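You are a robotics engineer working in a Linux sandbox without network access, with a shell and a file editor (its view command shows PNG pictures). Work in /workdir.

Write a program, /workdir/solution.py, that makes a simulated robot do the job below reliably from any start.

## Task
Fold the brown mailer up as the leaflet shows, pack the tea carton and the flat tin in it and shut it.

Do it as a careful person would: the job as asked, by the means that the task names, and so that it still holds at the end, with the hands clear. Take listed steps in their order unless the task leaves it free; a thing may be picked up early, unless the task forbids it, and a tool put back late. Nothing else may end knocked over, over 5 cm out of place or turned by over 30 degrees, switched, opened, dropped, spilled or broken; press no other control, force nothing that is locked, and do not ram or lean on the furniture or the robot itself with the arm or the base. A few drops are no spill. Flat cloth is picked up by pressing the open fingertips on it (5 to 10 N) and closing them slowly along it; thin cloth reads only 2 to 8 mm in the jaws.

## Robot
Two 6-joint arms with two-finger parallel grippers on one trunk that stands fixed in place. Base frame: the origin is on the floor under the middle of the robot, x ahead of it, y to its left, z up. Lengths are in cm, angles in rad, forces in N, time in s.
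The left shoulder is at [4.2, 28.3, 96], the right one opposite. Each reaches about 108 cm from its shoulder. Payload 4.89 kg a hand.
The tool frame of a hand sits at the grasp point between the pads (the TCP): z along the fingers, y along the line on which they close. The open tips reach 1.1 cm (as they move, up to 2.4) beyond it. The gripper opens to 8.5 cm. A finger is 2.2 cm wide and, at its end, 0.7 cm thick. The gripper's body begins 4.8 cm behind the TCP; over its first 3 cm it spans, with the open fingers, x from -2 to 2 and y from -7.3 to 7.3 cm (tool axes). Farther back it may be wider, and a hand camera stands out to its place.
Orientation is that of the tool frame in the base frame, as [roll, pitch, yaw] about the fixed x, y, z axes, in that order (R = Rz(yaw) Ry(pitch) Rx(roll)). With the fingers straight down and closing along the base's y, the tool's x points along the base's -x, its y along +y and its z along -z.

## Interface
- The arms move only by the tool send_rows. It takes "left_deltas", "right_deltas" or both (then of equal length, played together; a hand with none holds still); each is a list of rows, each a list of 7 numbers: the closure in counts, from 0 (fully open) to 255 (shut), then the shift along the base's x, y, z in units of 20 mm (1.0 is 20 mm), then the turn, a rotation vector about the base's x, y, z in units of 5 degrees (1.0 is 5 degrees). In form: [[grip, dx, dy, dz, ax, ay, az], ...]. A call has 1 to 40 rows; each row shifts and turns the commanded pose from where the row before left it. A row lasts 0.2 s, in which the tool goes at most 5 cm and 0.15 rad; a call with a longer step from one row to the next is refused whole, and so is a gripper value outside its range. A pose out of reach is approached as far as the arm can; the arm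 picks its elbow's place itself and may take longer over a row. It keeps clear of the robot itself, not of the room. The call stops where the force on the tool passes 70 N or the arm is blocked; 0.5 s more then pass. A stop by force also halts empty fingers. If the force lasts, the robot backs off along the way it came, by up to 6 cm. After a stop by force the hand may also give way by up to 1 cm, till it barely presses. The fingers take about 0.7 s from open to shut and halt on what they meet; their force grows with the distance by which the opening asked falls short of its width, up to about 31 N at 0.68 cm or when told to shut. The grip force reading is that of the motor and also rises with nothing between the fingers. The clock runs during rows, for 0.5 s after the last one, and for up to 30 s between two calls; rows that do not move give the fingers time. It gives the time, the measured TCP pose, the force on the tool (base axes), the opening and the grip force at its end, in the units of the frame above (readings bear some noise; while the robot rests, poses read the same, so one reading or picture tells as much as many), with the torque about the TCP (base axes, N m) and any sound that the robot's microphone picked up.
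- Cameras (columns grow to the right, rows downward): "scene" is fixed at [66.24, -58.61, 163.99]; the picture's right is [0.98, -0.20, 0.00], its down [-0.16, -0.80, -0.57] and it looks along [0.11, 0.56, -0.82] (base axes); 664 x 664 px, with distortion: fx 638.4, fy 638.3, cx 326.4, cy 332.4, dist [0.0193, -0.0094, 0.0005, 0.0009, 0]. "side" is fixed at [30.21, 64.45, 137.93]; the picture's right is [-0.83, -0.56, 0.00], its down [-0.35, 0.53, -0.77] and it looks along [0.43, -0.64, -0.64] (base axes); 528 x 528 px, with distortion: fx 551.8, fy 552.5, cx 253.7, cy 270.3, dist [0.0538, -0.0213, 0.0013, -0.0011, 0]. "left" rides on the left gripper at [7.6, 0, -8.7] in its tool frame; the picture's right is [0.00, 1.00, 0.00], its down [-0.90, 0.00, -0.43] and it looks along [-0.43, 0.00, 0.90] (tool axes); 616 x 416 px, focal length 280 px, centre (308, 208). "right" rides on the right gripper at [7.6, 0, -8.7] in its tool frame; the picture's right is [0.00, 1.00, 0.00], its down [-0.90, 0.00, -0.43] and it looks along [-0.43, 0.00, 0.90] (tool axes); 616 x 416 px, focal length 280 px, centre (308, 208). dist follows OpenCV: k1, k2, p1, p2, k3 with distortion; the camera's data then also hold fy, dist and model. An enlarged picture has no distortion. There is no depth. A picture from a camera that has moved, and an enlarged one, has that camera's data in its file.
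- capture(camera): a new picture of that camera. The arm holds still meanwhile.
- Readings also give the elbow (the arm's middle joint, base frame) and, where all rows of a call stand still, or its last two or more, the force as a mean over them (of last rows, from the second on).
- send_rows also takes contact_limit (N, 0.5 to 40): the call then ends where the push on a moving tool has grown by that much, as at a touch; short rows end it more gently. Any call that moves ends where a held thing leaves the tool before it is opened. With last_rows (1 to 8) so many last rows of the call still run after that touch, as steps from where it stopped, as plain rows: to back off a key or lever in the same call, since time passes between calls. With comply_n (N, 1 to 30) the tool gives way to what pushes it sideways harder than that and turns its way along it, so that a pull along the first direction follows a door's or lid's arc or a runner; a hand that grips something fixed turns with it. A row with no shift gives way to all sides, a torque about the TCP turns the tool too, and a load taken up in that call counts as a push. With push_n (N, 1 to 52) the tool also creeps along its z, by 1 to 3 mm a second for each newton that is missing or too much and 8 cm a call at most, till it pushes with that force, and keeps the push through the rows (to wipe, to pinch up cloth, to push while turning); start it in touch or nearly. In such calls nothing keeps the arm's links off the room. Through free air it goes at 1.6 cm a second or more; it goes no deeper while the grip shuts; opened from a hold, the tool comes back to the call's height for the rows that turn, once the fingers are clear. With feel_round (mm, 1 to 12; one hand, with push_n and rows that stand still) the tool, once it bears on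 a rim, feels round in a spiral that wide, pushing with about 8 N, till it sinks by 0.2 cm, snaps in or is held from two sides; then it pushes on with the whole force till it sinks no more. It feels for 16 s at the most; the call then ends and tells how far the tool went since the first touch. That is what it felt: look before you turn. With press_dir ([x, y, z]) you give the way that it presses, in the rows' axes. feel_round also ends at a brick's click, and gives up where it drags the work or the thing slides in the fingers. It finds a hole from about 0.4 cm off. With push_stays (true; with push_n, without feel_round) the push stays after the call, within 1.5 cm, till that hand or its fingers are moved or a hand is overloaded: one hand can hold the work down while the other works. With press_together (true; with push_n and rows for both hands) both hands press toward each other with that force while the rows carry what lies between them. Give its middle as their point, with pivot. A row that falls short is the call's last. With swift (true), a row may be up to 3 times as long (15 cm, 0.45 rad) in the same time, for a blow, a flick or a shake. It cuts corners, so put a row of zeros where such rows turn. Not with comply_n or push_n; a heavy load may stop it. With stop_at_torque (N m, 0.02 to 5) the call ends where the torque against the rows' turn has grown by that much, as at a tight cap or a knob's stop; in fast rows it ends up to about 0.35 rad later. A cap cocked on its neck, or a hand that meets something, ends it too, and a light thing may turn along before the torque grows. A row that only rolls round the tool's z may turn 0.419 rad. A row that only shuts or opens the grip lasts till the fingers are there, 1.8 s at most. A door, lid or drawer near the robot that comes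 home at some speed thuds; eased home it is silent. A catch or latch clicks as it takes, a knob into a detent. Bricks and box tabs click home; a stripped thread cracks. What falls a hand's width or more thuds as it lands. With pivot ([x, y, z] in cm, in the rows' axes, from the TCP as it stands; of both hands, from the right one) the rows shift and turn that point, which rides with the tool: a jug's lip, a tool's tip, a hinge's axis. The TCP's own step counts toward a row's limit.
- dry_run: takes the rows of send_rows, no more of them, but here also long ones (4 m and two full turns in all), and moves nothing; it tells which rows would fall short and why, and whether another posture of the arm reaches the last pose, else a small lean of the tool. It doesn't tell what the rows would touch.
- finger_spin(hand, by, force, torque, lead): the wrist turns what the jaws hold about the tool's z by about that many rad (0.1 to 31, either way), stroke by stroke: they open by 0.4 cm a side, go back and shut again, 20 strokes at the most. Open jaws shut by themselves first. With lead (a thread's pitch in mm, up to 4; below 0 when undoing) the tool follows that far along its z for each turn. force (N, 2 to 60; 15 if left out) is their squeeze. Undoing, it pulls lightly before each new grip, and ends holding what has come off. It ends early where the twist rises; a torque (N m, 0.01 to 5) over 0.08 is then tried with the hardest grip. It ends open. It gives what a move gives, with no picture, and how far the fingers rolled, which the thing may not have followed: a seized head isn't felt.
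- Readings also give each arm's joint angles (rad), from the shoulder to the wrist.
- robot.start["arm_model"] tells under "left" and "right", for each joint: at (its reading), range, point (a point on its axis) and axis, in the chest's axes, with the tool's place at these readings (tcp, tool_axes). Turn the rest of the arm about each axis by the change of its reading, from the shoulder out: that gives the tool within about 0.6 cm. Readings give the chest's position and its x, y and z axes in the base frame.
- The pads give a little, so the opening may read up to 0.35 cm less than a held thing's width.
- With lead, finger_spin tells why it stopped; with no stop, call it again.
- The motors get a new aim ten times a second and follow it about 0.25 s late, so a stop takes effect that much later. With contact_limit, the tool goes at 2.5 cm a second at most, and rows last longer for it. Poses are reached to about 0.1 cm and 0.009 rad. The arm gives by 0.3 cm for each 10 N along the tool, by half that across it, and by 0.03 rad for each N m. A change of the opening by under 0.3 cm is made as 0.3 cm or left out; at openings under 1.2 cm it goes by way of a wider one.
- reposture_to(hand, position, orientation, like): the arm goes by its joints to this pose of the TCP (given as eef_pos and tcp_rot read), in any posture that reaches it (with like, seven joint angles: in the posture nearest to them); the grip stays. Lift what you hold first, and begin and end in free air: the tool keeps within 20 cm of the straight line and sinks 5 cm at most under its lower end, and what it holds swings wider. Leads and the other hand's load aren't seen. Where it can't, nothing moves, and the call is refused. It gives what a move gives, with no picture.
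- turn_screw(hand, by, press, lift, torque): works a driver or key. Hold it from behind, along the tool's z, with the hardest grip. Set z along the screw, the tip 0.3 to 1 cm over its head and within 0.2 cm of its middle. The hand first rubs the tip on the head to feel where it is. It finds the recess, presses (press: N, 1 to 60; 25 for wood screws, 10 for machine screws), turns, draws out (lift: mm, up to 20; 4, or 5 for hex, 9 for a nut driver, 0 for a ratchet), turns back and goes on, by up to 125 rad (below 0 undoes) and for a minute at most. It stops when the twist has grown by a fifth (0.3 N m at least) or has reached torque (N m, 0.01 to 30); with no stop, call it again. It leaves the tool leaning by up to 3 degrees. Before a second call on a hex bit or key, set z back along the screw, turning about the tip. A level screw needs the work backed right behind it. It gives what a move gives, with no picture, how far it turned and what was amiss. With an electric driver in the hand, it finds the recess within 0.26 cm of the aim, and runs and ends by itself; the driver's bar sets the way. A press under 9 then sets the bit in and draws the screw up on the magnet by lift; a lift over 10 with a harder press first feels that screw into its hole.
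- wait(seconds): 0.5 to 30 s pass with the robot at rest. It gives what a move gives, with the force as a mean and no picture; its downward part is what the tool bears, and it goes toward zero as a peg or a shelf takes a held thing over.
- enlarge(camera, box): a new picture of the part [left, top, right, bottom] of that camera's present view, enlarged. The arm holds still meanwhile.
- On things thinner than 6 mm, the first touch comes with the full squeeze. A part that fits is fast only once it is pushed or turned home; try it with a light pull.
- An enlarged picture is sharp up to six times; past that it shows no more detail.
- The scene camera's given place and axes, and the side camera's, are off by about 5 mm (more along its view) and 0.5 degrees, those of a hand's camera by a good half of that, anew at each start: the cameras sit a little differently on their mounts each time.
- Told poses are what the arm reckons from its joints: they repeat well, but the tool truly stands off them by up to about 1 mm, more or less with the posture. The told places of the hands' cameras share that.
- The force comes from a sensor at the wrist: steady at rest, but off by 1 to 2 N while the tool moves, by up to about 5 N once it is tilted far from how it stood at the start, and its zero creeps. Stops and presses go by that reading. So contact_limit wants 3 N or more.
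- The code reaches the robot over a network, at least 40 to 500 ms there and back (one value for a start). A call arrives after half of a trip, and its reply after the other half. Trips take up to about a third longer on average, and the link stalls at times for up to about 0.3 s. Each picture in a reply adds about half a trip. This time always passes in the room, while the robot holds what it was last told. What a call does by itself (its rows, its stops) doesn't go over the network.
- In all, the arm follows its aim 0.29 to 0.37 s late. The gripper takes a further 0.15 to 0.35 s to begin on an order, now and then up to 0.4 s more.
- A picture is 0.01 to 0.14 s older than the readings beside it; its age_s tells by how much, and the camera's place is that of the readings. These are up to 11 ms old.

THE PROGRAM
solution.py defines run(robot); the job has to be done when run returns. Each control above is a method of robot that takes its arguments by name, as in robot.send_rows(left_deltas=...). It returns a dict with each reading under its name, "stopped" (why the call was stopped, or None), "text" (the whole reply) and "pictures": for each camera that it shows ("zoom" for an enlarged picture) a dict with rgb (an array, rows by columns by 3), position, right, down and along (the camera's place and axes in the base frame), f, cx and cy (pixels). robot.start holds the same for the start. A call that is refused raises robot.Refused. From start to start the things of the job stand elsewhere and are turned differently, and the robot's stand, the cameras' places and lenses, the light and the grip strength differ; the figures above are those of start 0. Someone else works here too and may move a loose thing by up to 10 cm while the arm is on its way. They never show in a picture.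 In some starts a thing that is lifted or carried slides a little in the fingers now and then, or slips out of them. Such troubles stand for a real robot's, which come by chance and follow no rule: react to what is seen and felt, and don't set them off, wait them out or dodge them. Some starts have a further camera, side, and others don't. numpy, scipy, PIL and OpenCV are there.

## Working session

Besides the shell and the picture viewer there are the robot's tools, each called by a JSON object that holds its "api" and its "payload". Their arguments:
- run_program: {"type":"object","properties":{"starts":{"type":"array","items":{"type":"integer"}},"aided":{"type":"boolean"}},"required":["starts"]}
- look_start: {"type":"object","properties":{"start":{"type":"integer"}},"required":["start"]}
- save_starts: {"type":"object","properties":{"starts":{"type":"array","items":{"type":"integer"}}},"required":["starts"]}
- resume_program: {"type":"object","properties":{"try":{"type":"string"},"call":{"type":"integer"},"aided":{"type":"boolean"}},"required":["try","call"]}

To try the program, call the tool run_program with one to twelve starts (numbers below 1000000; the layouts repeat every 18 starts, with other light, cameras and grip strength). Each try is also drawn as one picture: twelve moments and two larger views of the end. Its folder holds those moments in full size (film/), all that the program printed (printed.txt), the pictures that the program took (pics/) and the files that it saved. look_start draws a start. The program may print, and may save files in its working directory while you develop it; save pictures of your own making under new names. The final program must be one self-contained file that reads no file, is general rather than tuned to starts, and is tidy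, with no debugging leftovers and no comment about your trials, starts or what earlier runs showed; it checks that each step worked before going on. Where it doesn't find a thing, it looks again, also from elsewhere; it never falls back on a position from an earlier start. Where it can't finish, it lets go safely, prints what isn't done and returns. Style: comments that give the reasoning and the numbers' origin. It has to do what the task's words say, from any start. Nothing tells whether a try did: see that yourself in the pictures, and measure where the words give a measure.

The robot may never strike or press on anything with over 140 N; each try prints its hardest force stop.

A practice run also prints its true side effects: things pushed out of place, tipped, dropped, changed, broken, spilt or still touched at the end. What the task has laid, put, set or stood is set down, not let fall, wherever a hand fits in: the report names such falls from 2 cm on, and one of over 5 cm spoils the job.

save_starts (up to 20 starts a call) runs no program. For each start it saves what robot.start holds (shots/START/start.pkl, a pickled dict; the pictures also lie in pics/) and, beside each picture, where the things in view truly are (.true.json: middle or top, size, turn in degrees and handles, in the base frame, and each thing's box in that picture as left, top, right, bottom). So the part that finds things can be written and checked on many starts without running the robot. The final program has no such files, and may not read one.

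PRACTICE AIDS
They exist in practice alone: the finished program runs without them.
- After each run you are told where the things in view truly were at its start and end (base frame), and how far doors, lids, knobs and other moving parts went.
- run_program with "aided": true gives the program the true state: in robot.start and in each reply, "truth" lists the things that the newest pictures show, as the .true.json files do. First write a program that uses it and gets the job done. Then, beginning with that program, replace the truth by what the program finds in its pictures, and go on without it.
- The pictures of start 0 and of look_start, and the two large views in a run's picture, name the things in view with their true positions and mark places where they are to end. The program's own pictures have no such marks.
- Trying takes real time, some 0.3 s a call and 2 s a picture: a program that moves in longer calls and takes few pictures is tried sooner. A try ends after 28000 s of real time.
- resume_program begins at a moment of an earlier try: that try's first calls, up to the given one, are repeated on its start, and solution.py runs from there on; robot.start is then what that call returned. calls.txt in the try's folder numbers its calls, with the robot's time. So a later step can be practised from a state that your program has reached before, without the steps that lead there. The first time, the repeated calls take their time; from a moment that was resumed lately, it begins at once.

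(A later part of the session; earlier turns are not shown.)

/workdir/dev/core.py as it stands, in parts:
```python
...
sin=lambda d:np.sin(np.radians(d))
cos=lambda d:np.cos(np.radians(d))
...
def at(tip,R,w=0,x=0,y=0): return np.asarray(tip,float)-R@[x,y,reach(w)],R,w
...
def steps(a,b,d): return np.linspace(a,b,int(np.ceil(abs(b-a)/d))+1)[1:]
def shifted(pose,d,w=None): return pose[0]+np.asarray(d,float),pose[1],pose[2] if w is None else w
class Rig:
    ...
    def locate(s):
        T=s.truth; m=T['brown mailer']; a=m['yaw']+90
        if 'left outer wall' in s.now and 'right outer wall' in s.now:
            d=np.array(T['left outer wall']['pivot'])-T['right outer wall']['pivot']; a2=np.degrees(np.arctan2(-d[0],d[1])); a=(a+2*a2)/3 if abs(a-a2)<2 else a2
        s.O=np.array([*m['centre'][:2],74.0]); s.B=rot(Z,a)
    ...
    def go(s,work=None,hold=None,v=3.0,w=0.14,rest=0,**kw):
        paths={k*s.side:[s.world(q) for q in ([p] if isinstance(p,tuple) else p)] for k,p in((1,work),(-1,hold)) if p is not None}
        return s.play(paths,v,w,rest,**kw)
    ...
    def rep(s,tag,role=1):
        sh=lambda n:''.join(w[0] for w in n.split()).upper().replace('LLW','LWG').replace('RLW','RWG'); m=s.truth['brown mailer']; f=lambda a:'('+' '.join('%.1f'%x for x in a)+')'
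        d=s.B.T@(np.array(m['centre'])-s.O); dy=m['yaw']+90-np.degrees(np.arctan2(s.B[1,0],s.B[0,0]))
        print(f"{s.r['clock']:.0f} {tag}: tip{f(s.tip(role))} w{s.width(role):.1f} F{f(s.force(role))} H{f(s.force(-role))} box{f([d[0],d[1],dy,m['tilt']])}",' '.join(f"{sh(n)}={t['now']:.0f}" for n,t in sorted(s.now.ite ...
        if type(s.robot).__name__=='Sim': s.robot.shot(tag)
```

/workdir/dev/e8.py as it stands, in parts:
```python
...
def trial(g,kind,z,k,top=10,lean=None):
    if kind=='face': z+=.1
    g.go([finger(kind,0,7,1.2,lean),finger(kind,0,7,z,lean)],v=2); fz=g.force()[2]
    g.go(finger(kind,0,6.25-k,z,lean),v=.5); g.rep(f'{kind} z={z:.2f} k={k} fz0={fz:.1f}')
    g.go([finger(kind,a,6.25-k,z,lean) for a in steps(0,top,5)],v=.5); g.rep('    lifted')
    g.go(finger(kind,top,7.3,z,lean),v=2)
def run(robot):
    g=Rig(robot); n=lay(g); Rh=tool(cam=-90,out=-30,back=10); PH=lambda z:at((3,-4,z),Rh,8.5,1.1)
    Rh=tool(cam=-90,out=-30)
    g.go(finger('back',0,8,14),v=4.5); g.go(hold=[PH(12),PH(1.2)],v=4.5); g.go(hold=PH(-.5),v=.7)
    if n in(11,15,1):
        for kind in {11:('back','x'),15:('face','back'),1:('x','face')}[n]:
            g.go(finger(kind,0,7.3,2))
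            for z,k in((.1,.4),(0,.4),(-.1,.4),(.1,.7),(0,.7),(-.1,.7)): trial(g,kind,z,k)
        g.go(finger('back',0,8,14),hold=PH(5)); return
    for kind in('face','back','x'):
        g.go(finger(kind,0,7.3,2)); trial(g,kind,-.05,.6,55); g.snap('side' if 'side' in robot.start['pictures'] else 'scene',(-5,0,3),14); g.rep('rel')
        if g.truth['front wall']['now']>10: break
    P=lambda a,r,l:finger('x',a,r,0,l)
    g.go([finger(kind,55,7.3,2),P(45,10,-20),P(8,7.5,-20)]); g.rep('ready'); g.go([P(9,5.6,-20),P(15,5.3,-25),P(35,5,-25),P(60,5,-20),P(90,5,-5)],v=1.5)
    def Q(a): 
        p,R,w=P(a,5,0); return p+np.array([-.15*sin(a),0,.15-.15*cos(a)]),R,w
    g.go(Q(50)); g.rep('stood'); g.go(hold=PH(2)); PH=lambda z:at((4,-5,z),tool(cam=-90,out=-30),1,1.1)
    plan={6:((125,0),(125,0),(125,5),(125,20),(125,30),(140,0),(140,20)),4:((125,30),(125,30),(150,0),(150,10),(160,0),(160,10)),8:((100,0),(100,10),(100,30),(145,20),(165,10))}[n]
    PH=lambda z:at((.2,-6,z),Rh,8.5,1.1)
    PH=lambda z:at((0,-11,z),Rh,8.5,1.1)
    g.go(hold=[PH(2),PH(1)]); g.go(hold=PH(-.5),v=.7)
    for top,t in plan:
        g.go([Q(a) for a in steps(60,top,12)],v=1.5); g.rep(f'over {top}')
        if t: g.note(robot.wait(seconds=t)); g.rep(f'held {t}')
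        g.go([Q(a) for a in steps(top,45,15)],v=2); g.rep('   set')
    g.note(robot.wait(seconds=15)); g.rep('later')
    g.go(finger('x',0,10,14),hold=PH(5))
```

```bash
cd /workdir/dev; python - <<'E'
s=open('e8.py').read()
s=s.replace("PH=lambda z:at((0,-11,z),Rh,8.5,1.1)","PH=lambda z:at((0,-17,z),Rh,8.5,1.1)")
s=s.replace("return p+np.array([-.15*sin(a),0,.15-.15*cos(a)]),R,w","return p+np.array([-.15*sin(a),-7.5,.15-.15*cos(a)]),R,w")
s=s.replace("g.go(Q(50)); g.rep('stood'); g.go(hold=PH(2));","g.go(shifted(Q(45),(0,7.5,0))); g.rep('stood'); g.go(hold=PH(2));")
s=s.replace("g.go(hold=PH(-.5),v=.7)\n    for top","g.go(Q(45),PH(-.5),v=2)\n    for top")
s=s.replace("steps(top,45,15)","steps(top,45,20)")
open('e8.py','w').write(s)
E
python go.py e8.py 'run(sim)' n=4 view='-60,25,22' 2>&1 | tail -20;  python go.py e8.py 'run(sim)' n=11 view='-60,25,22' 2>&1 | tail -30; cat core.py e8.py > ../solution.py
```

```text
18 ready: tip(-14.0 4.5 0.7) w0.0 F(0.0 0.0 -0.0) H(1.0 0.1 27.8) box(0.2 -0.0 -0.8 0.0) FW=23
22 stood: tip(-10.3 4.5 3.6) w0.0 F(-0.7 0.1 -0.1) H(0.4 0.0 27.7) box(0.2 -0.0 -0.8 0.0) FW=53
27 over 125: tip(-4.0 -3.0 4.4) w0.0 F(-3.4 2.3 2.2) H(3.3 -4.8 22.8) box(0.3 -1.3 3.3 0.0) FW=120 RFE=-11
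28 held 30: tip(-4.0 -3.0 4.4) w0.0 F(-3.0 1.8 2.8) H(1.9 -3.5 22.5) box(0.4 -1.3 3.0 0.0) FW=119 RFE=-2
30    set: tip(-10.3 -3.0 3.6) w0.0 F(0.0 0.0 -0.0) H(0.5 -2.1 22.7) box(0.5 -1.3 2.7 0.0) FW=63 RFE=2
32 over 125: tip(-4.0 -3.0 4.4) w0.0 F(-2.7 1.0 3.1) H(0.2 -1.5 22.6) box(0.6 -1.3 2.4 0.0) FW=118 RFE=-2
33 held 30: tip(-4.0 -3.0 4.4) w0.0 F(-2.8 1.1 3.0) H(0.2 -1.3 22.1) box(0.6 -1.2 2.3 0.0) FW=117 RFE=-2
34    set: tip(-10.3 -3.0 3.6) w0.0 F(0.0 0.0 -0.0) H(0.2 -0.4 22.3) box(0.7 -1.2 1.9 0.0) FW=62 RFE=-2
36 over 150: tip(-2.7 -3.0 3.6) w0.0 F(-16.9 2.7 27.2) H(1.9 -1.2 22.2) box(1.0 -1.2 0.9 0.0) FW=132 LFE=-4 RFE=-6
38    set: tip(-10.3 -3.0 3.6) w0.0 F(0.0 0.0 -0.0) H(1.2 -0.1 22.5) box(1.3 -1.1 -0.1 0.0) FW=69 RFE=-2
40 over 150: tip(-2.6 -3.0 3.3) w0.0 F(-12.1 1.1 18.2) H(1.4 -0.5 22.5) box(1.5 -1.1 -0.5 0.0) FW=132 LFE=-3 RFE=-4
41 held 10: tip(-2.6 -3.0 3.3) w0.0 F(-11.1 1.3 17.1) H(1.5 -0.8 22.1) box(1.5 -1.1 -0.7 0.0) FW=131 LFE=-3 RFE=-4
43    set: tip(-10.3 -3.0 3.6) w0.0 F(0.0 0.0 -0.0) H(1.0 0.1 22.5) box(1.9 -1.0 -2.0 0.0) FW=68 RFE=-2
45 over 160: tip(-2.3 -3.0 3.0) w0.0 F(-20.3 1.3 32.9) H(1.6 -0.6 22.6) box(2.1 -1.0 -2.5 0.0) FW=132 LFE=-4 RFE=-5
47    set: tip(-10.3 -3.0 3.6) w0.0 F(0.0 0.0 -0.0) H(0.9 0.3 22.6) box(2.6 -0.9 -4.3 0.0) FW=69 RFE=-2
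49 over 160: tip(-2.2 -3.0 2.7) w0.0 F(-13.4 0.3 21.6) H(1.0 0.1 22.6) box(2.6 -0.9 -4.5 0.0) FW=131 LFE=-3 RFE=-4
50 held 10: tip(-2.2 -3.0 2.6) w0.0 F(-12.7 1.1 19.8) H(1.2 -0.3 22.2) box(2.7 -0.9 -4.7 0.0) FW=131 LFE=-3 RFE=-4
52    set: tip(-10.3 -3.0 3.6) w0.0 F(0.0 0.0 -0.0) H(0.8 0.7 22.8) box(3.4 -0.7 -7.0 0.0) FW=69 RFE=-2
53 later: tip(-10.3 -3.0 3.6) w0.0 F(0.0 0.0 -0.0) H(0.7 0.4 22.3) box(3.4 -0.7 -7.0 0.0) FW=69 RFE=-2
real 12 s, sim 55 s, max force 41
11 back z=0.10 k=0.4 fz0=-0.0: tip(-12.3 4.5 0.1) w0.0 F(-9.6 0.7 0.2) H(0.7 4.0 28.7) box(0.0 -0.0 -0.1 0.0) 
12     lifted: tip(-12.2 4.5 1.1) w0.0 F(-9.1 0.8 -1.4) H(0.8 2.7 28.4) box(0.0 -0.0 -0.1 0.0) FW=9
15 back z=0.00 k=0.4 fz0=-0.0: tip(-12.3 4.5 0.0) w0.0 F(-8.9 0.4 0.2) H(0.6 1.3 28.1) box(0.0 -0.0 -0.2 0.0) 
16     lifted: tip(-12.2 4.5 1.0) w0.0 F(-8.8 0.7 -1.6) H(0.8 0.9 28.0) box(0.0 -0.0 -0.2 0.0) FW=9
19 back z=-0.10 k=0.4 fz0=3.2: tip(-12.3 4.5 -0.0) w0.0 F(-8.3 0.1 3.3) H(0.4 0.4 27.8) box(0.0 -0.0 -0.2 0.0) 
21     lifted: tip(-12.2 4.5 0.9) w0.0 F(-8.7 0.6 -1.4) H(0.6 0.3 27.8) box(0.1 -0.0 -0.3 0.0) FW=8
23 back z=0.10 k=0.7 fz0=-0.0: tip(-12.1 4.6 0.1) w0.0 F(-15.4 3.0 0.4) H(4.0 -0.8 27.5) box(0.2 -0.0 -0.6 0.0) 
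24     lifted: tip(-12.0 4.5 1.0) w0.0 F(-14.1 2.5 -0.6) H(3.9 -0.7 27.6) box(0.2 -0.0 -0.7 0.0) FW=8
27 back z=0.00 k=0.7 fz0=-0.0: tip(-12.1 4.5 0.0) w0.0 F(-12.8 1.4 0.3) H(2.9 -0.5 27.6) box(0.2 -0.0 -0.8 0.0) 
28     lifted: tip(-12.0 4.5 0.9) w0.0 F(-12.1 1.6 -1.1) H(2.9 -0.4 27.6) box(0.2 0.0 -0.9 0.0) FW=8
30 back z=-0.10 k=0.7 fz0=3.2: tip(-12.0 4.5 -0.0) w0.0 F(-11.7 0.2 3.3) H(1.4 -0.2 27.7) box(0.2 0.0 -0.9 0.0) 
31     lifted: tip(-11.9 4.5 0.8) w0.0 F(-11.1 1.2 -1.1) H(1.9 -0.2 27.7) box(0.3 0.0 -1.1 0.0) FW=7
37 x z=0.10 k=0.4 fz0=-0.0: tip(-12.6 4.5 0.1) w0.0 F(-4.4 0.1 0.1) H(0.4 -0.0 27.7) box(0.3 0.0 -1.1 0.0) 
38     lifted: tip(-12.5 4.5 1.1) w0.0 F(-5.3 0.1 -1.9) H(0.4 -0.0 27.7) box(0.3 0.0 -1.1 0.0) FW=8
41 x z=0.00 k=0.4 fz0=-0.0: tip(-12.6 4.5 0.0) w0.0 F(-4.3 0.1 0.1) H(0.2 -0.0 27.7) box(0.3 0.0 -1.1 0.0) 
42     lifted: tip(-12.5 4.5 1.0) w0.0 F(-5.9 0.1 -1.9) H(0.2 -0.0 27.7) box(0.3 0.0 -1.1 0.0) FW=8
45 x z=-0.10 k=0.4 fz0=3.2: tip(-12.6 4.5 -0.0) w0.0 F(-4.3 0.0 3.3) H(0.1 -0.0 27.7) box(0.3 0.0 -1.1 0.0) 
46     lifted: tip(-12.5 4.5 0.9) w0.0 F(-6.4 0.2 -1.7) H(0.2 -0.0 27.7) box(0.3 0.0 -1.1 0.0) FW=8
49 x z=0.10 k=0.7 fz0=-0.0: tip(-12.4 4.5 0.1) w0.0 F(-13.6 1.6 0.3) H(3.6 -0.3 27.7) box(0.4 0.0 -1.5 0.0) 
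50     lifted: tip(-12.3 4.5 1.0) w0.0 F(-12.7 1.8 -0.8) H(3.5 -0.2 27.7) box(0.4 0.0 -1.6 0.0) FW=8
52 x z=0.00 k=0.7 fz0=-0.0: tip(-12.4 4.5 0.0) w0.0 F(-10.6 1.0 0.2) H(2.3 -0.2 27.7) box(0.4 0.0 -1.7 0.0) 
53     lifted: tip(-12.3 4.5 0.9) w0.0 F(-10.9 1.2 -1.2) H(2.4 -0.1 27.7) box(0.4 0.0 -1.8 0.0) FW=8
56 x z=-0.10 k=0.7 fz0=3.2: tip(-12.4 4.5 0.0) w0.0 F(-9.4 0.1 3.4) H(1.1 -0.0 27.7) box(0.4 0.0 -1.8 0.0) 
57     lifted: tip(-12.3 4.5 0.8) w0.0 F(-9.9 1.0 -1.2) H(1.6 0.0 27.7) box(0.4 0.0 -1.9 0.0) FW=7
real 14 s, sim 61 s, max force 33
```

```bash
cd /workdir/dev; python - <<'E'
s=open('e8.py').read()
s=s.replace("    for top,t in plan:\n","    for top,t in plan:\n        g.locate()\n")
s=s.replace("    if kind=='face': z+=.1\n","    if kind=='face': z+=.1\n    g.locate()\n")
open('e8.py','w').write(s)
E
cat core.py e8.py > ../solution.py
```

```text
(no output)
```

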